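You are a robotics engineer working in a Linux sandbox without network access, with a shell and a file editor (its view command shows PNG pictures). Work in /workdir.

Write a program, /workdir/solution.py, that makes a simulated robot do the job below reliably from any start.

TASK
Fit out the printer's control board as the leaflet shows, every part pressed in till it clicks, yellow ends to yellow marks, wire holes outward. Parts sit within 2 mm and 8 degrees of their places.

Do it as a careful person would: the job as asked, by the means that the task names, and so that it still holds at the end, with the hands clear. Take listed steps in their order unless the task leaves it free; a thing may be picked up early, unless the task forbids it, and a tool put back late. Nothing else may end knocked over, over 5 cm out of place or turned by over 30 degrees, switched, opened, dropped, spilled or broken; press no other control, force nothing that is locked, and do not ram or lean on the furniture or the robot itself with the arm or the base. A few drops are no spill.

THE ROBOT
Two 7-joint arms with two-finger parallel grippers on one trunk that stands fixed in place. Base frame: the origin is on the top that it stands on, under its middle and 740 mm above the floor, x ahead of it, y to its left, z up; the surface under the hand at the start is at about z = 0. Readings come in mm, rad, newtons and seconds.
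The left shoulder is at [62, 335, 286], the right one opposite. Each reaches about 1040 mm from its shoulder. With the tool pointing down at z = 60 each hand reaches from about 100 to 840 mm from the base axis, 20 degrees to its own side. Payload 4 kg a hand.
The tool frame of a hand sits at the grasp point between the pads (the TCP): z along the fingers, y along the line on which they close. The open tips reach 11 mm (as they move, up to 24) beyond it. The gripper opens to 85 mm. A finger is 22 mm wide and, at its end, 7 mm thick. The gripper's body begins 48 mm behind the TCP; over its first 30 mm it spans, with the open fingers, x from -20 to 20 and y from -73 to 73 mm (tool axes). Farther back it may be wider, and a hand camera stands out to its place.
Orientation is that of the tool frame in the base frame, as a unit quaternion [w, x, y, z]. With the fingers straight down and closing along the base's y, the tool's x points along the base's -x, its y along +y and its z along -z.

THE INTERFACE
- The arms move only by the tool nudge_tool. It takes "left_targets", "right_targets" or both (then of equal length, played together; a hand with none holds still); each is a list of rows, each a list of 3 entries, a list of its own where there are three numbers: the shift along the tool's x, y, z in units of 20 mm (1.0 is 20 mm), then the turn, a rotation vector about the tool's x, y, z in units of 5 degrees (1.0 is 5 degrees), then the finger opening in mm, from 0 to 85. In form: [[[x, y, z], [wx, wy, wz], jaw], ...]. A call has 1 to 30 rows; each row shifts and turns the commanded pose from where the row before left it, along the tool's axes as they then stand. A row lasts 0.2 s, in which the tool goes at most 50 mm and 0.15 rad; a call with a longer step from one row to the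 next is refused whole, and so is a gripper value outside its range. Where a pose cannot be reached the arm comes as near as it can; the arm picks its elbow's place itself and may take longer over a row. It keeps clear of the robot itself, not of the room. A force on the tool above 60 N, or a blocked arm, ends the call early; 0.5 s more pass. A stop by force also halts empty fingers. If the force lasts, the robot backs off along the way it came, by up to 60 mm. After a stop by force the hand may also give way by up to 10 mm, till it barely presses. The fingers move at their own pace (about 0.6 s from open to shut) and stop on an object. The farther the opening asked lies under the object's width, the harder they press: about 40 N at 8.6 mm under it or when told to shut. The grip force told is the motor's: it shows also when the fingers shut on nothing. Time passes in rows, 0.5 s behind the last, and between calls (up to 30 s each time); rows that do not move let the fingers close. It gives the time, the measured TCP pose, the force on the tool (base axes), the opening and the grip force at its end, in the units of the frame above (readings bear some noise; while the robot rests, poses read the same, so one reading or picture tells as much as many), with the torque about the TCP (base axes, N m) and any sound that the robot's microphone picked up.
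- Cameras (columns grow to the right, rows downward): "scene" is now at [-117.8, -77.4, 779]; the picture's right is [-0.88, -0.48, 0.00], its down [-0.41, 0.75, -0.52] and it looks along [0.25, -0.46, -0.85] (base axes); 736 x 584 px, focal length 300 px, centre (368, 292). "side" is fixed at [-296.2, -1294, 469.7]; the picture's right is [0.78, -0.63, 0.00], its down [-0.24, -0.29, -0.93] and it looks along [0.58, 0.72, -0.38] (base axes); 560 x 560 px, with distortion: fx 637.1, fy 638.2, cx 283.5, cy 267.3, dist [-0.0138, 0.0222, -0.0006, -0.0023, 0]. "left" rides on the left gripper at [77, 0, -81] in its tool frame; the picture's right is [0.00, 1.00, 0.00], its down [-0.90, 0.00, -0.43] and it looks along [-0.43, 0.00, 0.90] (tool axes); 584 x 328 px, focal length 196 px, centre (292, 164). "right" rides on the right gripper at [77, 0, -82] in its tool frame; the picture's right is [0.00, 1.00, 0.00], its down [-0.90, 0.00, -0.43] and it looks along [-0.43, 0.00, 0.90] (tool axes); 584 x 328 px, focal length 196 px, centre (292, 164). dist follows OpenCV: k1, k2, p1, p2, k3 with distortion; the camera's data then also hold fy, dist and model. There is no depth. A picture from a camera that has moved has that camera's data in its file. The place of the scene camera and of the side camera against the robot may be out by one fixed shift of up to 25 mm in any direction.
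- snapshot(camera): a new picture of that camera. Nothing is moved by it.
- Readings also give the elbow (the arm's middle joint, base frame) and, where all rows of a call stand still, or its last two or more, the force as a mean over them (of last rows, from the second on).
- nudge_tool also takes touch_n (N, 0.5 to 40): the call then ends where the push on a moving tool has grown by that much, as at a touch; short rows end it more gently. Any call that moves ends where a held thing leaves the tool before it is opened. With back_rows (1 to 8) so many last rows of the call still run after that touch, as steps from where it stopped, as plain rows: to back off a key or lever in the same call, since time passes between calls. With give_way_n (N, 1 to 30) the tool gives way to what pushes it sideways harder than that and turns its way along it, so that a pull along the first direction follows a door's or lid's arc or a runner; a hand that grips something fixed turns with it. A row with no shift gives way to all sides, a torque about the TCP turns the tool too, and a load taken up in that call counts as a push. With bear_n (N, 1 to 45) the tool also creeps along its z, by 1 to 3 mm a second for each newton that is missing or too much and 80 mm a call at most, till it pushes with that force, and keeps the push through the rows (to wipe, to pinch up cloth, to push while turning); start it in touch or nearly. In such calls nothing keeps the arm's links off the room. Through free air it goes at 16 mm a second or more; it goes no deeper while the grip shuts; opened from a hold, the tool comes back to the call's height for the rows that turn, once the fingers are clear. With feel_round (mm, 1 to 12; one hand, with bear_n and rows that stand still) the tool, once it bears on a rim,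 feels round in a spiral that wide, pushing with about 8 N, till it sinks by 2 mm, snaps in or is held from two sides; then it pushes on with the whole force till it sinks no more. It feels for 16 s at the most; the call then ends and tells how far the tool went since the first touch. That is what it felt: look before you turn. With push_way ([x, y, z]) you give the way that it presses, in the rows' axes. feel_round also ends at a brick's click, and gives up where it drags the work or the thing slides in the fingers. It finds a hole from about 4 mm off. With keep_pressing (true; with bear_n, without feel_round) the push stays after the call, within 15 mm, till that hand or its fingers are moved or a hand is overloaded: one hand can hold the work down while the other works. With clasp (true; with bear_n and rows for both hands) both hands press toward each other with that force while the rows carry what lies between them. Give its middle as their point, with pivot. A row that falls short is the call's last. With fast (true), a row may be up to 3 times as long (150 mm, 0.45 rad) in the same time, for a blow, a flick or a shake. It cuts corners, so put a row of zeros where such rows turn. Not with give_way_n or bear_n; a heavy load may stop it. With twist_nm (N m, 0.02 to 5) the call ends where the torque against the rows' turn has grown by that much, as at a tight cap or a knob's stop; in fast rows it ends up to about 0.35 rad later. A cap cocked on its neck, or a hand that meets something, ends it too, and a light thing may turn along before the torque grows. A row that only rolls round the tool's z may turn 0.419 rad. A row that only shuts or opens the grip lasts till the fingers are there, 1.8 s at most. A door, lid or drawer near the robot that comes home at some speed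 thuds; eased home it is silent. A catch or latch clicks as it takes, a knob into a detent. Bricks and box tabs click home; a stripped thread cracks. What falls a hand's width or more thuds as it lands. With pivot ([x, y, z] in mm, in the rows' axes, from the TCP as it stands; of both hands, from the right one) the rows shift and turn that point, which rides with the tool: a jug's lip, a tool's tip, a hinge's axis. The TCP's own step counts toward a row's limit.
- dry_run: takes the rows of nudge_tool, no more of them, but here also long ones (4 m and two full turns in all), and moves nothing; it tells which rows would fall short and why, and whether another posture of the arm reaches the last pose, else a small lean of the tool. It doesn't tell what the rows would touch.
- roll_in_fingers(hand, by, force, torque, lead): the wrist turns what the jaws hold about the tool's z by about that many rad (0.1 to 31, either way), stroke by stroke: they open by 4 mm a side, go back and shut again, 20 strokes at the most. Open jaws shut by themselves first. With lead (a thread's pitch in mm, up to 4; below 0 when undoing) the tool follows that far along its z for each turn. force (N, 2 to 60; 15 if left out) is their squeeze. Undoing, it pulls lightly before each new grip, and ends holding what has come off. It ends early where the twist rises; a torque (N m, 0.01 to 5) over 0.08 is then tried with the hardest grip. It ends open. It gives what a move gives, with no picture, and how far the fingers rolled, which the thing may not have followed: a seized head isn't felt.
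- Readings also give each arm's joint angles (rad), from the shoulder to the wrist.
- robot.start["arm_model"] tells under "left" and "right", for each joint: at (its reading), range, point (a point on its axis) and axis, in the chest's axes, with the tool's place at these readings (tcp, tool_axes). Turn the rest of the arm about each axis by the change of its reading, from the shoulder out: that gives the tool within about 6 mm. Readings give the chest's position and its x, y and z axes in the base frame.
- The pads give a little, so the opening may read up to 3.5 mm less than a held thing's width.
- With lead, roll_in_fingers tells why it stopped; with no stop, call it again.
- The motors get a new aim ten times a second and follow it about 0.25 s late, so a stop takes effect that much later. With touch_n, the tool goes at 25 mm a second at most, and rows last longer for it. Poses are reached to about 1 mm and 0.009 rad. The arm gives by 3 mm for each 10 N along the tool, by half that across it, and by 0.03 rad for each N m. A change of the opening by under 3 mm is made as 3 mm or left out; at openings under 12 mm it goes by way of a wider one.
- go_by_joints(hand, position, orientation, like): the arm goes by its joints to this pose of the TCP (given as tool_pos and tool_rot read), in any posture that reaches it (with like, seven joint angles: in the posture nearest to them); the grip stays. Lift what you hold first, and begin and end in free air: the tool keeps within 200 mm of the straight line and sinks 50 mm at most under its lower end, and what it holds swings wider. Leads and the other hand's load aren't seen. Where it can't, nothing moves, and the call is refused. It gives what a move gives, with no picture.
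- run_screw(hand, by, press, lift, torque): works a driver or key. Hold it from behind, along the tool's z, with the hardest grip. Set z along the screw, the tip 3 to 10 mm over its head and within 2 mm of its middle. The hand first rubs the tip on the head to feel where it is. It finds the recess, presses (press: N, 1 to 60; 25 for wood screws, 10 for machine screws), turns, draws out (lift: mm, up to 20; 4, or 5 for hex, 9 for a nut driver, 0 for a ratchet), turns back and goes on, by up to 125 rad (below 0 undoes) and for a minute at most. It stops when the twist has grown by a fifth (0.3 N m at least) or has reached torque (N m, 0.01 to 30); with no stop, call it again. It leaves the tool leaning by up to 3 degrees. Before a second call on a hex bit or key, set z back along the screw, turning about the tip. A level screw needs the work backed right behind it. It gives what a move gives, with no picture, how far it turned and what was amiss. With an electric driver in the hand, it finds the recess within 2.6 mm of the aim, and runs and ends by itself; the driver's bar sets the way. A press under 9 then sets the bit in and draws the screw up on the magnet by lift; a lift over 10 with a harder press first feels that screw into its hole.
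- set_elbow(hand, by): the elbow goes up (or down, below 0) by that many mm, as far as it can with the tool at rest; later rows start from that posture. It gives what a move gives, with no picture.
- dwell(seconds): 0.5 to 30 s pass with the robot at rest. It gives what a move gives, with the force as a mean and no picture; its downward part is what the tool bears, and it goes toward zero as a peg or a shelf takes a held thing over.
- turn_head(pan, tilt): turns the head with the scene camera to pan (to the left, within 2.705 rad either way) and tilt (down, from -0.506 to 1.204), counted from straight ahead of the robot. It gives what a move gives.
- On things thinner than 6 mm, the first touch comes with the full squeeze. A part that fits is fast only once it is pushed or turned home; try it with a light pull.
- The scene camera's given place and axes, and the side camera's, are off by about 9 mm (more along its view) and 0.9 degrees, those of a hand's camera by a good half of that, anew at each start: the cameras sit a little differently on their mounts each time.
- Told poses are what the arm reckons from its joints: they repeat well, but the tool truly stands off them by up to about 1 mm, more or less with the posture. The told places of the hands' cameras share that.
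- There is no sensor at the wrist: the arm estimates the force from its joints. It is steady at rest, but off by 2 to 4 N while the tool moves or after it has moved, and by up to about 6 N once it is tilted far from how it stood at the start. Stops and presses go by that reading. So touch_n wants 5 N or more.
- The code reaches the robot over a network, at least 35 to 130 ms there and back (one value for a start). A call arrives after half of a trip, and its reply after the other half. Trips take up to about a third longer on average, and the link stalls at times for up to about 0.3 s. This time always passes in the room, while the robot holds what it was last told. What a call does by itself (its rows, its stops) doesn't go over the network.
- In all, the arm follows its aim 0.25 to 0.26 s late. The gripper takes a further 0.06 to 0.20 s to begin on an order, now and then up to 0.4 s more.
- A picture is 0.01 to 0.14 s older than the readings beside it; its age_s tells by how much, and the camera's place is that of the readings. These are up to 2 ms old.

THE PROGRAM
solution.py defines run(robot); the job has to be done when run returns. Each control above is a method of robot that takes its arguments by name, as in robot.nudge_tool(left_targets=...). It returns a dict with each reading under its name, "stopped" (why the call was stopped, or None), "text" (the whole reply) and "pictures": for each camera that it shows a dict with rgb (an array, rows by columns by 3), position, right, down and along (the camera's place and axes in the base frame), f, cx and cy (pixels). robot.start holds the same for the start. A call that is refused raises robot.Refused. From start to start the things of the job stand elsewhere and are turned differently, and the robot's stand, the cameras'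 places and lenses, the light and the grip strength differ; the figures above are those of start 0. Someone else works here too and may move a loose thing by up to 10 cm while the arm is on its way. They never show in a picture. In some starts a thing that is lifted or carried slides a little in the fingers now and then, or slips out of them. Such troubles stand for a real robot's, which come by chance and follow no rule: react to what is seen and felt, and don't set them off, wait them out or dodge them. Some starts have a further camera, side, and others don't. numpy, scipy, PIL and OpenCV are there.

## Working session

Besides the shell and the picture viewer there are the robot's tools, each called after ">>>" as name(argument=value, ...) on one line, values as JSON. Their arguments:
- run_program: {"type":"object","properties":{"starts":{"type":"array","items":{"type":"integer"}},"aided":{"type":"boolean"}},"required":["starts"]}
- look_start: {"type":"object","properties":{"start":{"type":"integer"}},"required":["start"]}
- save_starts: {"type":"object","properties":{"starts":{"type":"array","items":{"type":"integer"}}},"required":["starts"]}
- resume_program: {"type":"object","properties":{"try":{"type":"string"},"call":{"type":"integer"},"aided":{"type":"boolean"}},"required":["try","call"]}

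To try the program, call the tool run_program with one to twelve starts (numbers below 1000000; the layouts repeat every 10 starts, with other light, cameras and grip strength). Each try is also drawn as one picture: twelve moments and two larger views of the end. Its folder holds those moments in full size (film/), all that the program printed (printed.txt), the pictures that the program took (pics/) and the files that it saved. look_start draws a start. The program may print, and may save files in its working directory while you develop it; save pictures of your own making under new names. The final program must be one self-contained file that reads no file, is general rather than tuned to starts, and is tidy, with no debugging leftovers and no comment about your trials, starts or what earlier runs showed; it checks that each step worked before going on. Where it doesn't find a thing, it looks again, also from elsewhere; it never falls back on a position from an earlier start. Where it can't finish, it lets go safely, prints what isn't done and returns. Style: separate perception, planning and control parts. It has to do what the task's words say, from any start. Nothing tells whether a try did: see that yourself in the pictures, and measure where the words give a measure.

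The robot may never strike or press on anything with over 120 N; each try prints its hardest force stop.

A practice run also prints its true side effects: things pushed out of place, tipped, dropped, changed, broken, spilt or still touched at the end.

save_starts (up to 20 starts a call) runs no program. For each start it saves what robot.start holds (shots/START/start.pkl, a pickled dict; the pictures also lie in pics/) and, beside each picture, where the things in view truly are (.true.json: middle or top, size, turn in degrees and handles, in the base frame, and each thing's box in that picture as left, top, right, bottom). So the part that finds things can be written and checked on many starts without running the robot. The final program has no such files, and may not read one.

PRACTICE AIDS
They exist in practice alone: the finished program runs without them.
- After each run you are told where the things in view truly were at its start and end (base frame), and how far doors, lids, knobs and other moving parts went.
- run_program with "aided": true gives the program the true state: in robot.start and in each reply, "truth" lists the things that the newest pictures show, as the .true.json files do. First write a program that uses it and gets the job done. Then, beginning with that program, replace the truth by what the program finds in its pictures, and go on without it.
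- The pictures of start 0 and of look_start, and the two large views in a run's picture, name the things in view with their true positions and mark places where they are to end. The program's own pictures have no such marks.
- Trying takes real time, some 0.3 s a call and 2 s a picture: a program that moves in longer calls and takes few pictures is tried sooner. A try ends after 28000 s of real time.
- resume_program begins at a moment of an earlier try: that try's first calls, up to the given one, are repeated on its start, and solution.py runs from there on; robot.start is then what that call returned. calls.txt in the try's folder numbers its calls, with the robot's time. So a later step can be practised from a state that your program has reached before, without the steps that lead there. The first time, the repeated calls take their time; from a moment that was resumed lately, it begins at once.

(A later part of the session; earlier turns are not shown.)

```bash
cd /workdir; cat src/e_things.py
```

```text
# ======================================================================================
# Perception: the parts
# ======================================================================================

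HUE_LIMITS = (12, 36, 70, 175, 246, 325)
RED, ORANGE, YELLOW, GREEN, BLUE, PURPLE, WHITE = range(7)
USUAL_HUES = {
    STEPPER: [(0, 15, 8, 0, 62, 12, 3), (0, 6, 3, 0, 13, 75, 3)],
    EXTRUDER: [(1, 36, 56, 0, 0, 6, 1), (0, 12, 10, 0, 2, 73, 3)],
    FUSE_20: [(0, 3, 92, 0, 0, 0, 5)], FUSE_15: [(0, 0, 0, 0, 90, 0, 10)], FUSE_10: [(88, 2, 0, 0, 0, 0, 10)],
    RELAY: [(0, 1, 1, 0, 1, 0, 97)], RADIO: [(0, 5, 15, 0, 42, 1, 37), (0, 10, 10, 0, 70, 1, 9)],
    NARROW: [(0, 0, 0, 97, 0, 0, 3)], WIDE: [(2, 96, 0, 0, 0, 0, 2)], BRIDGE: [(2, 97, 0, 0, 0, 0, 1)],
}
HUE_MATERIALS = {RED: 'red orange', ORANGE: 'orange gold yellow pins', YELLOW: 'yellow gold pins', GREEN: 'green',
                 BLUE: 'blue navy purple metal', PURPLE: 'purple', WHITE: 'white metal gold any'}
LONGEST_SMALL_PART = 75.0
GOOD_READING, FAIR_READING = 0.5, 0.3


@dataclass
class Blob:
    """A coloured patch in a view: its pixels, the box round it on the bench and its share of each hue."""
    view: View
    pixels: np.ndarray
    pose: np.ndarray
    size: np.ndarray
    hues: np.ndarray
    whole: bool

    @property
    def distance(self):
        """From the camera; a blob that is cut off counts as a far one."""
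        return np.linalg.norm((self.view.camera - self.pose)[:3, 3]) + 500 * (not self.whole)

    def share_in(self, mask):
        return mask[self.pixels[:, 1], self.pixels[:, 0]].mean()

    def likeness(self, kind):
        """From 0 to 1."""
        if (kind is BRIDGE) != (self.size[1] > LONGEST_SMALL_PART) and (self.whole or kind is not BRIDGE):
            return 0.0
        return max(np.sqrt(self.hues * usual / 100).sum() for usual in USUAL_HUES[kind])


def hue_classes(view, bare):
    """For each pixel its hue; -1 for grey and for the holders' pink."""
    soft = smooth(view.rgb, 0.6)
    angle = cv2.cvtColor(soft, cv2.COLOR_RGB2HSV)[..., 0]
    hue = np.digitize(angle, HUE_LIMITS) % 6
    hue[(angle > 312) & (angle < 354) & (soft[..., 0] < 2.5 * soft[..., 1])] = -1
    top = fill_in(soft, bare + np.float32(1e-4), 10).mean(-1)
    white = soft.min(-1) > 1.3 * np.maximum(top, 0.75)
    return np.where(colourfulness(soft) > 0.27, hue, np.where(white, WHITE, -1))


def foreign_hues(view, hue, shape, board):
    """Mask of the pixels whose hue nothing has that belongs to the board there."""
    ids, table = draw(view, np.r_[0, 0, view.rgb.shape[1::-1]], [(PLATE, board), (shape, board)])
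    materials, margin = table[ids, 2], int(2 * view.f / np.linalg.norm((view.camera - board)[:3, 3]) + 1.5)
    foreign = np.zeros(hue.shape, bool)
    for own, names in HUE_MATERIALS.items():
        foreign |= (hue == own) & ~grown(np.isin(materials, [MATERIAL[name] for name in names.split()]), margin)
    return opened(foreign, 3)


def paper(view, white):
    """Mask of the white areas that are too large for a part."""
    labels, _ = ndimage.label(opened(white, 3))
    large = [label for label in np.flatnonzero(np.bincount(labels.ravel()) > 60)[1:]
             if np.ptp(view.on_plane(np.argwhere(labels == label)[:, ::-1], 9), axis=0).max() > 55]
    return ndimage.binary_propagation(np.isin(labels, large), mask=white)


def find_blobs(view, bare, holders, shape, board, read, strays):
    """Patches of the size of a part that lie amid the bare top and the holders; with `strays` also on the board.

    `read` masks the parts that are known already, so that one which touches them shows by itself.
    """
    hue = hue_classes(view, bare)
    hue[paper(view, (hue == WHITE) & (view.free > 0) & ~cover(view, [apply(board, shape.outline)], 3))] = -1
    on_holder = cover(view, [apply(at, HOLDER.outline) for at in holders], 3)
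    on_board = cover(view, apply(board, np.vstack([shape.corners, PLATE.corners[1:]])), 3)
    hue[on_holder & (hue == RED) & (view.rgb[..., 0] < np.maximum(2.5 * view.rgb[..., 1], 0.7))] = -1
    hue[grown(on_board, 3) & (hue == GREEN) & (view.rgb[..., 1] - view.rgb[..., 2] < 0.4)] = -1
    usable = (view.free > 0) & ~read & (~on_board | (strays and foreign_hues(view, hue, shape, board)))
    coloured = opened((hue >= 0) & usable, 2)
    fans = grown(opened(hue == ORANGE, 4), int(17 * view.f / view.camera[2, 3])) & (view.rgb.max(-1) < 0.5) & usable
    ground = bare | on_holder | on_board | cover(view, apply(board, PLATE.corners))
    cut = grown(np.pad(view.free[1:-1, 1:-1], 1) == 0, 1)
    count, labels, stats, _ = cv2.connectedComponentsWithStats(grown(coloured | fans, 1).astype(np.uint8))
    blobs, view = [], replace(view, free=view.free * ~read)
    for label in range(1, count):
        x, y, w, h, _ = stats[label]
        window = np.array([max(x - 12, 0), max(y - 12, 0), x + w + 12, y + h + 12])
        patch = crop(labels, window) == label
        pixels = np.argwhere(patch & crop(coloured, window))[:, ::-1] + window[:2]
        ring = grown(patch, 10) & ~grown(patch, 4) & (crop(view.free, window) > 0)
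        if len(pixels) < 12:
            continue
        z = 9 + (BOARD_HEIGHT + 3) * (on_board[pixels[:, 1], pixels[:, 0]].mean() > 0.6)
        (x, y), size, angle = cv2.minAreaRect(view.on_plane(pixels, z)[:, :2].astype(np.float32))
        hues = np.bincount(hue[pixels[:, 1], pixels[:, 0]], minlength=7) / len(pixels)
        longest, open_share = 260 if hues[ORANGE] > 0.7 else LONGEST_SMALL_PART, 0.55 if hues[WHITE] > 0.7 else 0.1
        if min(size) > 3.5 and 9 < max(size) < longest and crop(ground, window)[ring].sum() > open_share * ring.sum():
            blobs.append(Blob(view, pixels, shift(x, y, z) @ turn(EZ, angle + 90 * (size[0] > size[1])), np.sort(size), hues,
                              not cut[pixels[:, 1], pixels[:, 0]].any()))
    return blobs


def crossing(blobs):
    """Where the lines of sight to the blobs meet, kept near the bench top."""
    matrix, vector = np.diag([1e-4, 1e-4, 0.03]), np.diag([1e-4, 1e-4, 0.03]) @ blobs[0].pose[:3, 3]
    for blob in blobs:
        eye = blob.view.camera[:3, 3]
        way = unit(blob.pose[:3, 3] - eye)
        across = (np.eye(3) - np.outer(way, way)) * (1 if blob.whole else 0.05)
        matrix, vector = matrix + across, vector + across @ eye
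    return np.linalg.solve(matrix, vector)


class Patch:
    """A window of a view round a part, with how much better each material suits a pixel than what lies behind.

    The scenery is a list of (shape, pose); where it stands in front of the part, pixels are left out.
    The core is a list of convex outlines that the part is expected to fill.
    """

    def __init__(self, view, outline, scenery=(), core=()):
        view = with_ground(view, outline, core)
        self.view, self.window, self.scenery = view, view.window(outline, 5), scenery
        image, free = crop(view.rgb, self.window), crop(view.free, self.window)
        if scenery:
            behind = Comparison(view, self.window, scenery, true_colours=True)
            depth = apply(inverse(view.camera), outline.mean(0))[2]
            free[grown(behind.nearness(len(scenery) - 1) > 1 / (depth - 13), 1)] = 0
            ground = behind.drawn
        else:
            ground = fill_in(image, crop(view.ground, self.window) * free + np.float32(1e-6), 3)

        def misfit(expected):
            return np.log1p(((image - expected) ** 2).sum(-1) / 0.3 ** 2) * free
        self.empty = misfit(ground)
        gains = np.array([self.empty - misfit(nearest_shade(image, m, view.dim)) - 0.1 for m in MATERIAL.values()], np.float32)
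        gains[MATERIAL['any']] = gains[1:].max(0) / 2
        self.gains = np.pad(gains, ((0, 0), (1, 1), (1, 1)))

    def scores(self, shape, at, offsets):
        """How well the shape suits the window at a pose, moved by each of the offsets."""
        ids, table = draw(self.view, self.window, [(shape, at)])
        rows, columns = np.nonzero(ids)
        du, dv = np.rint(self.view.project(at[:3, 3] + offsets) - self.view.project(at[:3, 3])).astype(int).T[..., None]
        h, w = self.gains.shape[1:]
        return self.gains[table[ids[rows, columns], 2].astype(int), (rows + dv + 1).clip(0, h - 1), (columns + du + 1).clip(0, w - 1)].sum(1)


@dataclass
class Reading:
    """A part's kind and pose as read from views, the share of the picture's misfit that it explains, and its cost."""
    kind: Kind
    pose: np.ndarray
    explained: float
    cost: float


def with_ground(view, outline, core):
    """A copy of the view with a mask of the pixels that may show what lies behind a part."""
    soft, window, filled = smooth(view.rgb, 0.6), view.window(outline, 16), cover(view, core, 2)
    pink = (soft[..., 0] > soft[..., 2]) & (soft[..., 2] > soft[..., 1]) & (soft[..., 0] < 2.5 * soft[..., 1])
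    usual = np.median(np.r_[crop(soft, window)[crop((view.free > 0) & ~filled, window)].mean(-1), 1])
    odd = ((colourfulness(soft) > 0.27) & ~pink) | (soft.min(-1) > 1.35 * max(usual, 0.75))
    margin = int(3 * view.f / np.linalg.norm(view.camera[:3, 3] - outline.mean(0)) + view.blur)
    return replace(view, ground=np.float32(~grown(opened(odd, 2), margin) & ~filled), free=view.free.copy())


def box_round(shape, at, margin):
    return apply(at, shape.outline + margin * (2 * CORNER_BITS - 1))


def same_pose(kind, a, b, mm=5, degrees=25):
    gaps = [apart(a @ shift(kind.middle), b @ turn(EZ, half) @ shift(kind.middle)) for half in (0, 180)[:1 + kind.reversible]]
    return any(gap[0] < mm and gap[1] < degrees for gap in gaps)


def about_middle(kind, at, mm, degrees):
    return held_near(at, mm, degrees, kind.middle)


def read_part(kind, at, patches, softens, prior, shape=None):
    views, windows, scenery = [p.view for p in patches], [p.window for p in patches], patches[0].scenery
    at, _, seen = fit_pose(shape or kind.shape, at, views, softens, prior, scenery, windows, true_colours=True)
    cost = sum(c.cost() + (p.empty * (1 - c.trust)).sum() * 0.3 for c, p in zip(seen, patches))
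    own = [grown(c.nearness(len(scenery)) > 0, 1) * c.trust for c in seen]
    left = sum((np.log1p(c.error / 0.3 ** 2) * weight).sum() for c, weight in zip(seen, own))
    before = sum((p.empty * weight).sum() for p, weight in zip(patches, own))
    return Reading(kind, at, 1 - (left + 5) / (before + 5), cost)


def resting(kind, at, levels, degrees=9):
    """The pose laid flat on one of the levels, if it nearly rests there."""
    rest = max(kind.rests, key=lambda r: r[2, :3] @ at[2, :3])
    if rest[2, :3] @ at[2, :3] < np.cos(np.radians(degrees)):
        return None
    flat = pose(Rotation.align_vectors([EZ], [at[:3, :3] @ rest[2, :3]])[0].as_matrix() @ at[:3, :3])
    middle, flat = apply(at, kind.middle), kind.set_down(flat)
    height = middle[2] - apply(flat, kind.middle)[2]
    level = min(levels, key=lambda z: abs(z - height))
    return shift(middle[0], middle[1], level) @ flat if abs(level - height) < 3.5 else None


def small_guesses(blobs, kinds, leaning):
    """A box round the part that the blobs show, (kind, pose) that it may have there, and by how much those may be out."""
    centre, widest = crossing(blobs), max(blobs, key=lambda blob: (blob.whole, -blob.size[1]))
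    half = np.array([1, 1, 0.8]) * max(19, widest.size[1] / 2 + 4)
    guesses = []
    for kind in kinds:
        poses = [turn(EZ, yaw) @ rest for rest in kind.rests
                 for yaw in range(0, 180 if kind.reversible and abs(rest[2, 2]) > 0.9 else 360, 15)]
        if leaning:
            poses += [kind.set_down(pose(rot)) for rot in Rotation.random(700, random_state=1).as_matrix()]
        guesses += [(kind, shift(*centre[:2], leaning * max(0, centre[2] - apply(at, kind.middle)[2])) @ at) for at in poses]
    outline = apply(shift(centre) @ pose(widest.pose[:3, :3]), half * (2 * CORNER_BITS - 1))
    return outline, guesses, 4.5 + max(0, widest.size[1] - 30) / 2


def long_axis(blobs):
    """A frame whose y runs along a long part that may slope, from the planes in which the views show it."""
    frame = max(blobs, key=lambda blob: blob.size[1]).pose
    rows, values = [np.diag([0.1, 0.3, 0.1, 0.3])], [0.3 * np.array([0, 35 - frame[2, 3], 0, 35 - frame[2, 3]])]
    for blob in blobs:
        camera = inverse(frame) @ blob.view.camera
        rays = blob.view.rays(blob.pixels) @ frame[:3, :3]
        normal = np.linalg.svd(rays / np.linalg.norm(rays, axis=1)[:, None], full_matrices=False)[2][2] * min(blob.size[1] / 120, 1)
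        rows.append(np.kron(np.eye(2), normal[::2]))
        values.append(normal @ camera[:3, 3] - normal[1] * np.array([-50, 50]))
    x0, z0, x1, z1 = np.linalg.lstsq(np.vstack(rows), np.concatenate(values), rcond=None)[0]
    slope = Rotation.align_vectors([(x1 - x0, 100, z1 - z0)], [EY])[0].as_matrix()
    return frame @ pose(slope, ((x0 + x1) / 2, 0, (z0 + z1) / 2))


def bridge_guesses(blobs, leaning):
    """The same for the bridge, of which the views may show only one end."""
    blobs = [blob for blob in blobs if blob.likeness(BRIDGE) > 0.4]
    frame = long_axis(blobs) if leaning else max(blobs, key=lambda blob: blob.size[1]).pose @ shift(0, 0, 7)
    points, half = [], BRIDGE.shape.outline[-1, 1]
    for blob in blobs:
        points.append(replace(blob.view, camera=inverse(frame) @ blob.view.camera).on_plane(blob.pixels, 0))
    first, last = np.sort(np.percentile(np.vstack(points)[:, 1], (0.5, 99.5)) + (half, -half))
    frame, slack = frame @ shift(np.median(np.vstack(points)[:, 0]), (first + last) / 2, 0), (last - first) / 2
    if leaning:
        poses = [shift(0, 0, z) @ turn(EY, roll) @ shift(0, 0, -25) for roll in range(0, 360, 20) for z in (-8, 0, 8)]
    else:
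        rests = [turn(EZ, -np.degrees(np.arctan2(-rest[0, 1], rest[1, 1]))) @ rest for rest in BRIDGE.rests if abs(rest[2, 1]) < 0.2]
        poses = [shift(0, 0, -frame[2, 3]) @ turn(EZ, yaw + half_turn) @ rest for yaw in (-10, -5, 0, 5, 10)
                 for rest in rests for half_turn in (0, 180)[:1 + (rest[2, 0] > 0.9)] if rest[2, 0] > -0.9]
    guesses = [(BRIDGE, frame @ shift(0, along, 0) @ at) for along in np.linspace(-slack, slack, int(slack / 8) + 2) for at in poses]
    return apply(frame, (48, half + slack + 12, 22 + 12 * leaning) * (2 * CORNER_BITS - 1)), guesses, 18


def look_alikes(kind, at, levels, leaning):
    """The other poses in which the part's body would fill about the same box."""
    centre, size = kind.body.outline.mean(0), np.ptp(kind.body.outline, axis=0)
    poses = [at]
    for rot in Rotation.create_group('O').as_matrix():
        other = at @ shift(centre) @ pose(rot) @ shift(-centre)
        other = other if leaning else resting(kind, other, levels, 16)
        if other is not None and np.abs(np.abs(rot) @ size - size).max() < 5 and not any(same_pose(kind, other, p, 9) for p in poses):
            poses.append(other)
    return poses[1:]


def recognise(blobs, kinds, levels, leaning, scenery):
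    """Readings of the part that the blobs show from several sides, the best first."""
    outline, guesses, reach = bridge_guesses(blobs, leaning) if kinds == [BRIDGE] else small_guesses(blobs, kinds, leaning)
    patches = [Patch(blob.view, outline, scenery) for blob in blobs]
    steps = np.linspace(-reach, reach, 7 if reach < 7 else 11)
    offsets = np.array([(x, y, 0) for x in steps for y in steps])
    rough = []
    for kind, at in guesses:
        scores = sum(patch.scores(kind.shape, at, offsets) for patch in patches[:3])
        rough.append((scores.max(), kind, shift(offsets[scores.argmax()]) @ at))
    readings, tried = [], []
    for _, kind, at in sorted(rough, key=lambda guess: -guess[0]):
        if not any(kind is other and same_pose(kind, at, start, 8, 24) for other, start in tried):
            tried.append((kind, at))
            readings.append(read_part(kind, at, patches, [1.8, 0.9], about_middle(kind, at, (6, 6, 4), 12)))
            if len(tried) == (4 if kind is BRIDGE else 7 + 5 * leaning):
                break
    best = min(readings, key=lambda reading: reading.cost)
    for at in look_alikes(best.kind, best.pose, levels, leaning):
        readings.append(read_part(best.kind, at, patches, [1.5, 0.9], about_middle(best.kind, at, 3, 6)))
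    final = []
    for reading in sorted(readings, key=lambda r: r.cost):
        if len(final) < 3 and not any(r.kind is reading.kind and same_pose(r.kind, r.pose, reading.pose) for r in final):
            final.append(polish(reading, patches, levels, leaning))
    return sorted(final, key=lambda reading: reading.cost)


def polish(reading, patches, levels, leaning):
    """The reading fitted finely: flat on a level if that suits the pictures about as well."""
    kind = reading.kind
    free = read_part(kind, reading.pose, patches, [0.5, 0], about_middle(kind, reading.pose, 4, 8))
    flat = resting(kind, free.pose, levels)
    if flat is not None:
        flat = read_part(kind, flat, patches, [0.5, 0], about_middle(kind, flat, (4, 4, 0.3), (0.2, 0.2, 8)))
        if not leaning or flat.cost < 1.12 * free.cost:
            return flat
    return replace(free, cost=free.cost * (1.03 if leaning else 1.2))


def hole_evidence(kind, at, view):
    """Up to 1 where a view shows a terminal block's wire holes, or its plain back, as the pose has them; down to -1 if not."""
    sight = unit(apply(inverse(at), view.camera[:3, 3]) - kind.middle)
    if abs(sight[0]) < 0.25:
        return 0.0
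    at = fit_pose(kind.shape, at, [view], [1.2, 0.5], about_middle(kind, at, 1.5, 1.5))[0]
    points = np.array([[(np.sign(sight[0]) * 6.8, box.y + dy, z) for box in kind.shape.boxes if box.material == 'hole'
                        for dy in (-0.7, 0, 0.7) for z in zs] for zs in ((4.3, 5.3, 6.3), (10.3, 11, 11.7))])
    points = apply(at, points)
    if not view.shows(points.reshape(-1, 3)).all():
        return 0.0
    holes, plain = cv2.remap(view.rgb.max(-1), view.project(points).astype(np.float32), None, cv2.INTER_LINEAR).mean(1)
    weight = np.clip((abs(sight[0]) - 0.2) / 0.4, 0, 1) * np.clip(plain / 0.3 - 0.5, 0, 1)
    return float(np.sign(sight[0]) * np.clip((holes / plain - 0.8) / 0.14, -1, 1) * weight)


def confirm(kind, at, view, scenery):
    """The reading of a part from one near view, close to where it was found before and at the same height."""
    patch = Patch(view, box_round(kind.shape, at, 3), scenery)
    reading = read_part(kind, at, [patch], [1.5, 0.6, 0], about_middle(kind, at, (1, 1, 0.7), (0.2, 0.2, 1.5)))
    return replace(reading, pose=shift(0, 0, at[2, 3] - reading.pose[2, 3]) @ reading.pose)


def without(view, outlines, margin):
    """The view with what these convex things cover left out."""
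    return replace(view, free=view.free * ~cover(view, outlines, margin))


def locate_board(shape, board, view, place):
    """The board's pose as one near view shows it, fitted round one place on it."""
    window = view.window(apply(board, place + (70, 70, 10) * (2 * CORNER_BITS - 1)), 0)
    prior = held_near(board, (1.5, 1.5, 0.8), (0.15, 0.15, 0.4), place)
    return fit_pose(shape, board, [view], [1.8, 0.6, 0], prior, windows=[window], true_colours=True)[0]


def trued_up(view, shape, board, place):
    """The view with its camera moved so that the board shows just where it is known to be."""
    return replace(view, camera=board @ inverse(locate_board(shape, board, view, place)) @ view.camera)


def read_in_hand(kind, handle, held, view):
    """The reading of a held part over plain ground, in the tool frame. It may have slid and turned between the pads."""
    at, axes = view.tool @ held, view.tool[:3, :3]
    pivot = apply(at, handle.middle)
    patch = Patch(replace(view, dim=0.4), box_round(kind.shape, at, 7), core=[apply(at, kind.hull)])

    def read(start, mm, degrees):
        prior = held_near(start, (mm, 0.4, mm), (0.7, degrees, 0.7), handle.middle, axes)
        return read_part(kind, start, [patch], [1.3, 0.6, 0], prior)
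    slides = np.arange(-10, 10.1, 0.5)[:, None] * (axes @ (0.45, 0, 0.9))
    starts = [at]
    for degrees in (-12, 0, 12):
        turned = shift(pivot) @ turn(axes[:, 1], degrees) @ shift(-pivot) @ at
        starts.append(shift(slides[patch.scores(kind.shape, turned, slides).argmax()]) @ turned)
    kept = read(at, 0.7, 1.5)
    slid = min((read(start, 2, 4) for start in starts), key=lambda reading: reading.cost * (1 + apart(at, reading.pose)[1] / 100))
    has_slid = slid.cost < 0.66 * kept.cost and slid.explained > 0.6 and not same_pose(kind, slid.pose, at, 1.2, 90)
    reading = slid if has_slid else kept
    return replace(reading, pose=inverse(view.tool) @ reading.pose)


def read_in_seat(kind, goal, views, scenery):
    """Readings of a part that should sit in its seat: as it should, and as it may stand instead."""
    patches = [Patch(view, box_round(kind.body, goal, 5), scenery) for view in views]

    def read(at, mm, degrees):
        return read_part(kind, at, patches, [1.5, 0.6, 0], about_middle(kind, at, mm, degrees), kind.body)
    others = [read(goal @ shift(0, 0, up), 2, 10) for up in (0, 4)]
    return read(goal, 0.3, 1), others + [read(goal @ turn(EZ, 180), 0.3, 1)] * (not kind.reversible)
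```

```bash
cd /workdir; awk '$2>1100 && $2<1700' runs/035_start98/calls.txt | grep -n "" | awk '{printf "%s ", $0; if (NR%4==0) print ""}' | cut -c1-170 | head -80; ls runs/035_start98/pics | sed -n 1,8p; cat dev/load.py; cat dev/hook.py | head -80
```

```text
1:543 1100.6 s nudge_tool 2:544 1102.2 s nudge_tool 3:545 1102.3 s snapshot 4:546 1104.1 s nudge_tool 
5:547 1106.8 s go_by_joints 6:548 1109.6 s go_by_joints 7:549 1111.7 s go_by_joints 8:550 1112.4 s nudge_tool 
9:551 1114.0 s nudge_tool 10:552 1115.4 s go_by_joints 11:553 1119.6 s go_by_joints 12:554 1123.6 s go_by_joints 
13:555 1125.7 s go_by_joints 14:556 1126.7 s nudge_tool 15:557 1126.8 s snapshot 16:558 1129.1 s nudge_tool 
17:559 1129.2 s snapshot 18:560 1130.1 s nudge_tool 19:561 1131.7 s nudge_tool 20:562 1133.2 s nudge_tool 
21:563 1135.2 s dry_run 22:564 1138.6 s nudge_tool 23:565 1141.4 s nudge_tool 24:566 1143.4 s set_elbow 
25:567 1143.5 s snapshot 26:568 1144.8 s dry_run 27:569 1146.3 s nudge_tool 28:570 1146.4 s snapshot 
29:571 1148.2 s nudge_tool 30:572 1148.3 s snapshot 31:573 1149.5 s nudge_tool 32:574 1150.3 s nudge_tool 
33:575 1151.1 s nudge_tool 34:576 1152.5 s nudge_tool 35:577 1169.2 s nudge_tool 36:578 1170.7 s nudge_tool 
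37:579 1171.5 s nudge_tool 38:580 1172.2 s nudge_tool 39:581 1173.0 s nudge_tool 40:582 1174.8 s nudge_tool 
41:583 1176.4 s nudge_tool 42:584 1177.2 s nudge_tool 43:585 1178.8 s nudge_tool 44:586 1180.0 s nudge_tool 
45:587 1183.5 s go_by_joints 46:588 1185.5 s go_by_joints 47:589 1186.7 s nudge_tool 48:590 1186.8 s snapshot 
49:591 1189.1 s nudge_tool 50:592 1189.2 s snapshot 51:593 1191.2 s nudge_tool 52:594 1191.2 s snapshot 
53:595 1205.3 s nudge_tool 54:596 1206.4 s nudge_tool 55:597 1208.3 s go_by_joints 56:598 1211.8 s go_by_joints 
57:599 1213.7 s go_by_joints 58:600 1214.7 s nudge_tool 59:601 1214.8 s snapshot 60:602 1217.1 s nudge_tool 
61:603 1217.2 s snapshot 62:604 1218.9 s nudge_tool 63:605 1220.7 s nudge_tool 64:606 1222.3 s dry_run 
65:607 1224.7 s nudge_tool 66:608 1227.3 s nudge_tool 67:609 1229.4 s nudge_tool 68:610 1229.5 s snapshot 
69:611 1232.3 s nudge_tool 70:612 1233.7 s nudge_tool 71:613 1235.4 s nudge_tool 72:614 1235.5 s snapshot 
73:615 1237.2 s nudge_tool 74:616 1239.9 s go_by_joints 75:617 1242.4 s go_by_joints 76:618 1243.7 s go_by_joints 
77:619 1244.7 s nudge_tool 78:620 1244.7 s snapshot 79:621 1247.0 s nudge_tool 80:622 1247.1 s snapshot 
81:623 1248.2 s nudge_tool 82:624 1249.8 s nudge_tool 83:625 1251.4 s nudge_tool 84:626 1253.0 s dry_run 
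85:627 1256.4 s nudge_tool 86:628 1259.0 s nudge_tool 87:629 1259.1 s snapshot 88:630 1260.4 s dry_run 
89:631 1262.8 s nudge_tool 90:632 1262.9 s snapshot 91:633 1264.7 s nudge_tool 92:634 1264.8 s snapshot 
93:635 1266.1 s nudge_tool 94:636 1266.9 s nudge_tool 95:637 1267.7 s nudge_tool 96:638 1269.0 s nudge_tool 
97:639 1270.4 s nudge_tool 98:640 1271.2 s nudge_tool 99:641 1272.0 s nudge_tool 100:642 1272.8 s nudge_tool 
101:643 1275.0 s nudge_tool 102:644 1276.6 s nudge_tool 103:645 1277.4 s nudge_tool 104:646 1279.0 s nudge_tool 
105:647 1280.2 s nudge_tool 106:648 1280.3 s snapshot 107:649 1282.6 s go_by_joints 108:650 1284.9 s go_by_joints 
109:651 1285.7 s nudge_tool 110:652 1285.8 s snapshot 111:653 1292.3 s go_by_joints 112:654 1293.3 s nudge_tool 
113:655 1293.4 s snapshot 114:656 1295.2 s nudge_tool 115:657 1295.3 s snapshot 116:658 1297.2 s nudge_tool 
117:659 1297.3 s snapshot 118:660 1303.4 s nudge_tool 119:661 1304.5 s nudge_tool 120:662 1309.5 s go_by_joints 
121:663 1314.5 s go_by_joints 122:664 1315.7 s nudge_tool 123:665 1315.8 s snapshot 124:666 1318.1 s nudge_tool 
125:667 1318.2 s snapshot 126:668 1319.7 s nudge_tool 127:669 1321.3 s nudge_tool 128:670 1323.8 s dry_run 
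129:671 1326.3 s nudge_tool 130:672 1327.9 s nudge_tool 131:673 1329.7 s nudge_tool 132:674 1330.6 s nudge_tool 
133:675 1332.7 s nudge_tool 134:676 1332.8 s snapshot 135:677 1335.7 s nudge_tool 136:678 1335.8 s snapshot 
137:679 1338.1 s nudge_tool 138:680 1338.2 s snapshot 139:681 1340.2 s nudge_tool 140:682 1340.3 s snapshot 
141:683 1342.3 s nudge_tool 142:684 1345.5 s go_by_joints 143:685 1348.1 s go_by_joints 144:686 1351.9 s go_by_joints 
145:687 1355.5 s go_by_joints 146:688 1359.1 s go_by_joints 147:689 1361.1 s go_by_joints 148:690 1362.1 s nudge_tool 
149:691 1362.2 s snapshot 150:692 1364.1 s nudge_tool 151:693 1365.3 s go_by_joints 152:694 1371.3 s go_by_joints 
153:695 1375.1 s go_by_joints 154:696 1378.2 s go_by_joints 155:697 1379.5 s go_by_joints 156:698 1380.3 s nudge_tool 
157:699 1380.4 s snapshot 158:700 1383.5 s nudge_tool 159:701 1383.6 s snapshot 160:702 1385.2 s nudge_tool 
161:703 1385.3 s snapshot 162:704 1387.8 s nudge_tool 163:705 1387.8 s snapshot 164:706 1390.2 s nudge_tool 
165:707 1390.3 s snapshot 166:708 1392.4 s nudge_tool 167:709 1392.5 s snapshot 168:710 1394.2 s nudge_tool 
169:711 1395.4 s go_by_joints 170:712 1398.5 s go_by_joints 171:713 1399.5 s nudge_tool 172:714 1399.6 s snapshot 
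173:715 1401.3 s nudge_tool 174:716 1401.4 s snapshot 175:717 1403.4 s nudge_tool 176:718 1403.5 s snapshot 
177:719 1404.8 s nudge_tool 178:720 1406.1 s go_by_joints 179:721 1413.5 s go_by_joints 180:722 1414.5 s nudge_tool 
181:723 1414.6 s snapshot 182:724 1415.8 s nudge_tool 183:725 1417.5 s go_by_joints 184:726 1419.5 s go_by_joints 
185:727 1420.5 s nudge_tool 186:728 1420.7 s snapshot 187:729 1422.3 s nudge_tool 188:730 1425.5 s go_by_joints 
189:731 1426.4 s nudge_tool 190:732 1426.5 s snapshot 191:733 1427.9 s nudge_tool 192:734 1428.0 s snapshot 
193:735 1429.8 s nudge_tool 194:736 1429.9 s snapshot 195:737 1431.4 s nudge_tool 196:738 1431.5 s snapshot 
197:739 1436.7 s go_by_joints 198:740 1441.7 s go_by_joints 199:741 1442.5 s nudge_tool 200:742 1442.5 s snapshot 
201:743 1446.8 s go_by_joints 202:744 1447.6 s nudge_tool 203:745 1447.7 s snapshot 204:746 1452.3 s go_by_joints 
205:747 1453.1 s nudge_tool 206:748 1453.2 s snapshot 207:749 1454.2 s nudge_tool 208:750 1454.3 s snapshot 
209:751 1456.4 s nudge_tool 210:752 1456.5 s snapshot 211:753 1459.1 s nudge_tool 212:754 1459.2 s snapshot 
213:755 1462.0 s nudge_tool 214:756 1462.0 s snapshot 215:757 1465.4 s go_by_joints 216:758 1468.6 s go_by_joints 
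217:759 1469.4 s nudge_tool 218:760 1469.5 s snapshot 219:761 1470.9 s nudge_tool 220:762 1471.0 s snapshot 
221:763 1472.6 s nudge_tool 222:764 1476.8 s go_by_joints 223:765 1478.7 s go_by_joints 224:766 1481.4 s go_by_joints 
225:767 1484.0 s go_by_joints 226:768 1487.4 s go_by_joints 227:769 1488.6 s nudge_tool 228:770 1488.7 s snapshot 
229:771 1490.3 s nudge_tool 230:772 1494.3 s go_by_joints 231:773 1498.1 s go_by_joints 232:774 1501.9 s go_by_joints 
233:775 1504.8 s go_by_joints 234:776 1510.8 s go_by_joints 235:777 1511.9 s nudge_tool 236:778 1512.0 s snapshot 
237:779 1513.5 s nudge_tool 238:780 1515.9 s go_by_joints 239:781 1518.2 s go_by_joints 240:782 1520.4 s go_by_joints 
241:783 1524.1 s go_by_joints 242:784 1527.2 s go_by_joints 243:785 1528.0 s nudge_tool 244:786 1528.0 s snapshot 
245:787 1529.3 s nudge_tool 246:788 1530.8 s go_by_joints 247:789 1533.6 s go_by_joints 248:790 1538.2 s go_by_joints 
249:791 1542.8 s go_by_joints 250:792 1548.3 s go_by_joints 251:793 1549.3 s nudge_tool 252:794 1549.5 s snapshot 
253:795 1552.0 s nudge_tool 254:796 1552.0 s snapshot 255:797 1554.6 s go_by_joints 256:798 1558.9 s go_by_joints 
257:799 1563.1 s go_by_joints 258:800 1565.1 s go_by_joints 259:801 1565.8 s nudge_tool 260:802 1565.9 s snapshot 
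261:803 1568.9 s nudge_tool 262:804 1570.6 s go_by_joints 263:805 1577.1 s go_by_joints 264:806 1579.8 s go_by_joints 
265:807 1582.3 s go_by_joints 266:808 1583.5 s nudge_tool 267:809 1583.6 s snapshot 268:810 1585.1 s nudge_tool 
269:811 1586.8 s go_by_joints 270:812 1588.7 s go_by_joints 271:813 1589.7 s nudge_tool 272:814 1589.7 s snapshot 
273:815 1591.0 s nudge_tool 274:816 1592.2 s go_by_joints 275:817 1595.4 s go_by_joints 276:818 1598.8 s go_by_joints 
277:819 1599.6 s nudge_tool 278:820 1599.7 s snapshot 279:821 1601.4 s nudge_tool 280:822 1601.5 s snapshot 
281:823 1603.8 s nudge_tool 282:824 1603.8 s snapshot 283:825 1605.1 s nudge_tool 284:826 1606.7 s go_by_joints 
285:827 1611.5 s go_by_joints 286:828 1612.5 s nudge_tool 287:829 1612.6 s snapshot 288:830 1614.3 s nudge_tool 
289:831 1614.3 s snapshot 290:832 1619.8 s nudge_tool 291:833 1624.7 s go_by_joints 292:834 1629.5 s go_by_joints 
293:835 1629.5 s snapshot 294:836 1631.3 s nudge_tool 295:837 1631.4 s snapshot 296:838 1633.4 s go_by_joints 
297:839 1641.2 s go_by_joints 298:840 1648.9 s go_by_joints 299:841 1650.5 s go_by_joints 300:842 1651.2 s nudge_tool 
301:843 1651.3 s snapshot 302:844 1658.5 s go_by_joints 303:845 1665.6 s go_by_joints 304:846 1666.4 s nudge_tool 
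305:847 1666.5 s snapshot 306:848 1668.1 s nudge_tool 307:849 1668.2 s snapshot 308:850 1670.6 s nudge_tool 
309:851 1670.7 s snapshot 310:852 1672.3 s nudge_tool 311:853 1672.4 s snapshot 312:854 1674.8 s nudge_tool 
313:855 1674.8 s snapshot 314:856 1677.2 s nudge_tool 315:857 1677.3 s snapshot 316:858 1679.9 s nudge_tool 
317:859 1680.0 s snapshot 318:860 1682.7 s go_by_joints 319:861 1684.8 s go_by_joints 320:862 1685.6 s nudge_tool 
000_left.json
000_left.png
000_right.json
000_right.png
000_scene.json
000_scene.png
000_side.json
000_side.png
import os
os.environ["OMP_NUM_THREADS"]=os.environ["OPENBLAS_NUM_THREADS"]="1"
"""executes the src files in one namespace (development)"""
import glob,pickle,os,time
def _load(g,upto='z'):
    for f in sorted(glob.glob('/workdir/src/*.py')):
        if os.path.basename(f)[0]<=upto: exec(compile(open(f).read(),f,'exec'),g)
_load(globals())
np.set_printoptions(precision=2,suppress=True,linewidth=170)
_a=np.radians(25.5)
NOM=pose(np.array([[0,1,0],[-np.cos(_a),0,-np.sin(_a)],[-np.sin(_a),0,np.cos(_a)]]).T,(77,0,-81.5))
def shots(run,tags=None):
    D=[pickle.load(open(f,'rb')) for f in sorted(glob.glob(f'/workdir/runs/{run}*/shot*.pkl'))]
    return [d for d in D if tags is None or d['tag'] in tags.split(',')]
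def told(d):
    u,_,v=np.linalg.svd(np.c_[d['right'],d['down'],d['along']]); return pose(u@v,d['position'])
def mkview(d,corr=np.eye(4),blur=.6,grey=None):
    rgb=d['rgb'].astype('f')
    if grey is None:
        hsv=cv2.cvtColor(d['rgb'],cv2.COLOR_RGB2HSV)[:190]; m=(hsv[...,1]<45)&(hsv[...,2]>60)&(hsv[...,2]<170)
        grey=np.median(rgb[:190][m],0)
    free=np.ones(rgb.shape[:2],'f');free[190:]=0
    T=told(d)
    return View(rgb/np.float32(grey),T@corr,d['f'],np.array([d['cx']-.5,d['cy']-.5]),blur,T@inverse(NOM),d['state'][d['hand']+'_finger_gap'],d['hand'],free)
def show(cs,out,scale=4,cols=2,size=None):
    ims=[]
    for c in cs:
        im=np.hstack([c.image,c.drawn,1+c.left*c.trust[...,None]*1.5]);s=scale if size is None else size/c.image.shape[0]
        ims.append(cv2.resize((np.clip(im/2.2,0,1)**.8*255).astype('u1')[...,::-1],None,fx=s,fy=s,interpolation=cv2.INTER_CUBIC))
    tile(ims,out,cols)
def tile(ims,out,cols):
    h=max(i.shape[0] for i in ims);w=max(i.shape[1] for i in ims);rows=(len(ims)+cols-1)//cols
    M=np.zeros((rows*h,cols*w,3),np.uint8)
    for k,i in enumerate(ims): M[k//cols*h:k//cols*h+i.shape[0],k%cols*w:k%cols*w+i.shape[1]]=i
    cv2.imwrite('/workdir/pics/'+out,M)
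exec(open('/workdir/dev/store.py').read())
DEG=np.r_[1,1,1,57.3,57.3,57.3]
def pic(v): return (np.clip(v.rgb/2.2,0,1)**.8*255).astype('u1')[...,::-1]
def rundir(r): 
    a=str(r).split('.');return glob.glob(f'/workdir/runs/{int(a[0]):03d}_start'+(a[1] if a[1:] else '*'))[0]
def dd(r,n): return undump(glob.glob(f"{rundir(r)}/d{int(n):03d}_*.pkl")[0])
import time,sys,traceback,builtins,resource
exec(open('/workdir/dev/store.py').read())
np.set_printoptions(precision=1,suppress=True,linewidth=200)
_F=open('log.txt','w');_T0=time.time();_S={'v':0,'d':0,'calls':0,'truth':None,'t':0}
DEG=np.r_[1,1,1,57.3,57.3,57.3]
def L(*a): builtins.print(*a,file=_F,flush=True)
def print(*a):
    L('!!!',*a);_S['n']=_S.get('n',0)+1
    if str(a[0]).startswith(('Not fit','All parts','Stopped','real','Traceback')) or 'Error' in str(a[0]): builtins.print(*[str(x)[-400:] for x in a],flush=True)
def D(name,o):
    _S['d']+=1;n=f'd{_S["d"]:03d}_{name}';dump(n+'.pkl',o);return n
def _vn(v):
    e=_RGB.get(id(v.rgb));return e[0] if e else -1
def _who():
    f=sys._getframe(2);o=[]
    while f and len(o)<2:
        n=f.f_code.co_name
        if n not in('g','look','_look','run_rows','follow','line','_call','w','_go_by_joints','_travel','go','_go'): o.append(n)
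        f=f.f_back
    return '<'.join(o)
def _truth(p):
    if not _S['truth']: return ''
    t=min(_S['truth'],key=lambda t:np.linalg.norm(np.array(t['centre'])-p));return f"TRUE {t['name']} d{np.array(t['centre'])-p} yaw{t.get('yaw')} tilt{t.get('tilt')}"
class _Robot:
    def __init__(s,r): s.r=r;s.start=r.start;s.Refused=r.Refused
    def __getattr__(s,name):
        def g(**kw):
            _S['calls']+=1
            try: r=getattr(s.r,name)(**kw)
            except s.r.Refused as e: L('    REFUSED',name,str(e)[:200]);raise
            if name=='dry_run': 'short' in r['text'] and L('    DRY',r['text'][:110]);return r
            if name=='snapshot': _S['truth']=r.get('truth');_S['pic']=r['pictures'][kw['camera']]['rgb'];return r
            h=kw.get('hand') or ('left' if 'left_targets' in kw else 'right');rows=kw.get(h+'_targets',[]);_S['t']=r['t']
            opt={k:v for k,v in kw.items() if k in('touch_n','bear_n','feel_round')}
            odd={k:v for k,v in r.items() if k not in('pictures','text','truth','t','stopped','stops so far') and not k.startswith(('left','right','chest','head'))}
            L(f'    #{_S["calls"]} {r["t"]:.0f} {name[:2]}{len(rows) or ""} {h[0]}',np.array(r[h+'_tool_pos']),'F',np.array(r[h+'_wrist_force']),'g',r[h+'_finger_gap'],opt or '',r['stopped'] or '',odd or '',_who())
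            return r
        return g
def wrap(owner,name,after):
    f=owner[name] if isinstance(owner,dict) else getattr(owner,name)
    def w(*a,**k):
        t=time.process_time();r=f(*a,**k);after(r,time.process_time()-t,*a,**k);return r
    if isinstance(owner,dict): owner[name]=w
    else: setattr(owner,name,w)
def _look(v,t,arm,balls):
    _S['v']+=1;_RGB[id(v.rgb)]=(_S['v'],weakref.ref(v.rgb));tag=_who()
    pickle.dump({**v.__dict__,'rgb':cv2.imencode('.png',_S['pic'])[1],'grey':arm.camera.grey,'free':np.packbits(v.free>0),'truth':_S['truth'],'tag':tag},open(f'v{_S["v"]:03d}.pkl','wb'))
    L(f'   view {_S["v"]} {tag}')
wrap(Arm,'look',_look)
G=globals()
wrap(G,'calibrate',lambda r,t,*a:L('  CAL',D('cal',(a,r)),untwist(inverse(CAMERA_MOUNT)@r[0])*DEG,'board',untwist(r[1])*DEG,r[2],f'{t:.1f}s'))
def _rec(R,t,blobs,kinds,levels,leaning,scenery):
    c=apply(R[0].pose,R[0].kind.middle)
    L('  REC',D('rec',((blobs,kinds,levels,leaning,scenery),R)),[_vn(b.view) for b in blobs],'lean'*leaning,c,'up',R[0].pose[2,:3],[(r.kind.name[:8],round(float(r.explained),2),round(r.cost)) for r in R],f'{t:.1f}s',_truth(c))
wrap(G,'recognise',_rec)
def _con(r,t,kind,at,v,scenery):
    c=apply(r.pose,kind.middle);L('  CONF',D('conf',((kind,at,v,scenery),r)),_vn(v),c-apply(at,kind.middle),f'{apart(at,r.pose)[1]:.1f}deg expl {r.explained:.2f}',_truth(c))
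wrap(G,'confirm',_con)
def _hand(r,t,kind,handle,held,v):
    d=np.r_[apply(r.pose,kind.middle)-apply(held,kind.middle),untwist(r.pose@inverse(held))[3:]]*DEG
    L('  HAND',D('hand',((kind,handle,held,v),r)),_vn(v),d,f'expl {r.explained:.2f} {t:.1f}s',_truth(apply(v.tool@held,kind.middle)))
wrap(G,'read_in_hand',_hand)
def _seat(r,t,kind,goal,V,scenery):
    p,O=r;L('  SEAT',D('seat',((kind,goal,V,scenery),r)),kind.name[:8],[_vn(v) for v in V],f'expl {p.explained:.2f}',[(*np.round(apart(goal@shift(kind.middle),o.pose@shift(kind.middle)),1).tolist(),round(float(o.cost/p.cost),2)) for o in O],f'{t:.1f}s',_truth(apply(goal,kind.middle)))
wrap(G,'read_in_seat',_seat)
wrap(G,'hole_evidence',lambda r,t,k,at,v:L('   HOLES',_vn(v),round(r,2)))
wrap(G,'locate_board',lambda r,t,s,b,v,p:L('  BOARD',_vn(v),untwist(inverse(b@shift(p))@r@shift(p))*DEG,f'{t:.1f}s'))
def _mv(m,t,P):
    n=D('plan',(P.bench,P.motions,P.hand_costs,P.part,P.seat,m))
    if m is None: return L(' MOVE none',n,P.kind.name,P.part.centre,f'{t:.1f}s')
    L(' MOVE',n,P.seat.label,P.kind.name,P.part.centre,m.hand,f'h{P.kind.handles.index(m.grasp.handle)} tilt {tilt_of(m.start@m.grasp.tool):.0f}>{tilt_of(m.end@m.grasp.tool):.0f} cost {m.cost:.1f}',np.array(m.grasp.margins),'SEAT' if m.seat else m.end[:2,3],f'{t:.1f}s','pad',apply(inverse(m.grasp.tool),m.grasp.handle.middle))
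wrap(MovePlanner,'next_move',_mv);wrap(MovePlanner,'move_aside',_mv)
def _plan(r,t,m,tool,q,goal):
    if r is None: L('  NOWAY',D('way',(m,tool,q,goal)),f'{t:.1f}s')
wrap(Motion,'plan',_plan)
def _sur(r,t,s):
    L(' SURVEY',D('sur',(s.bench,s.top)),[h[:2,3] for h in s.bench.holders])
    for p in s.bench.parts: k=max(p.likeness,key=p.likeness.get);L('     ',p.centre,p.size,k.name,round(p.likeness[k],2))
wrap(Scout,'survey',_sur)
wrap(Scout,'lose',lambda r,t,s,p:L('  LOST',p.centre))
```

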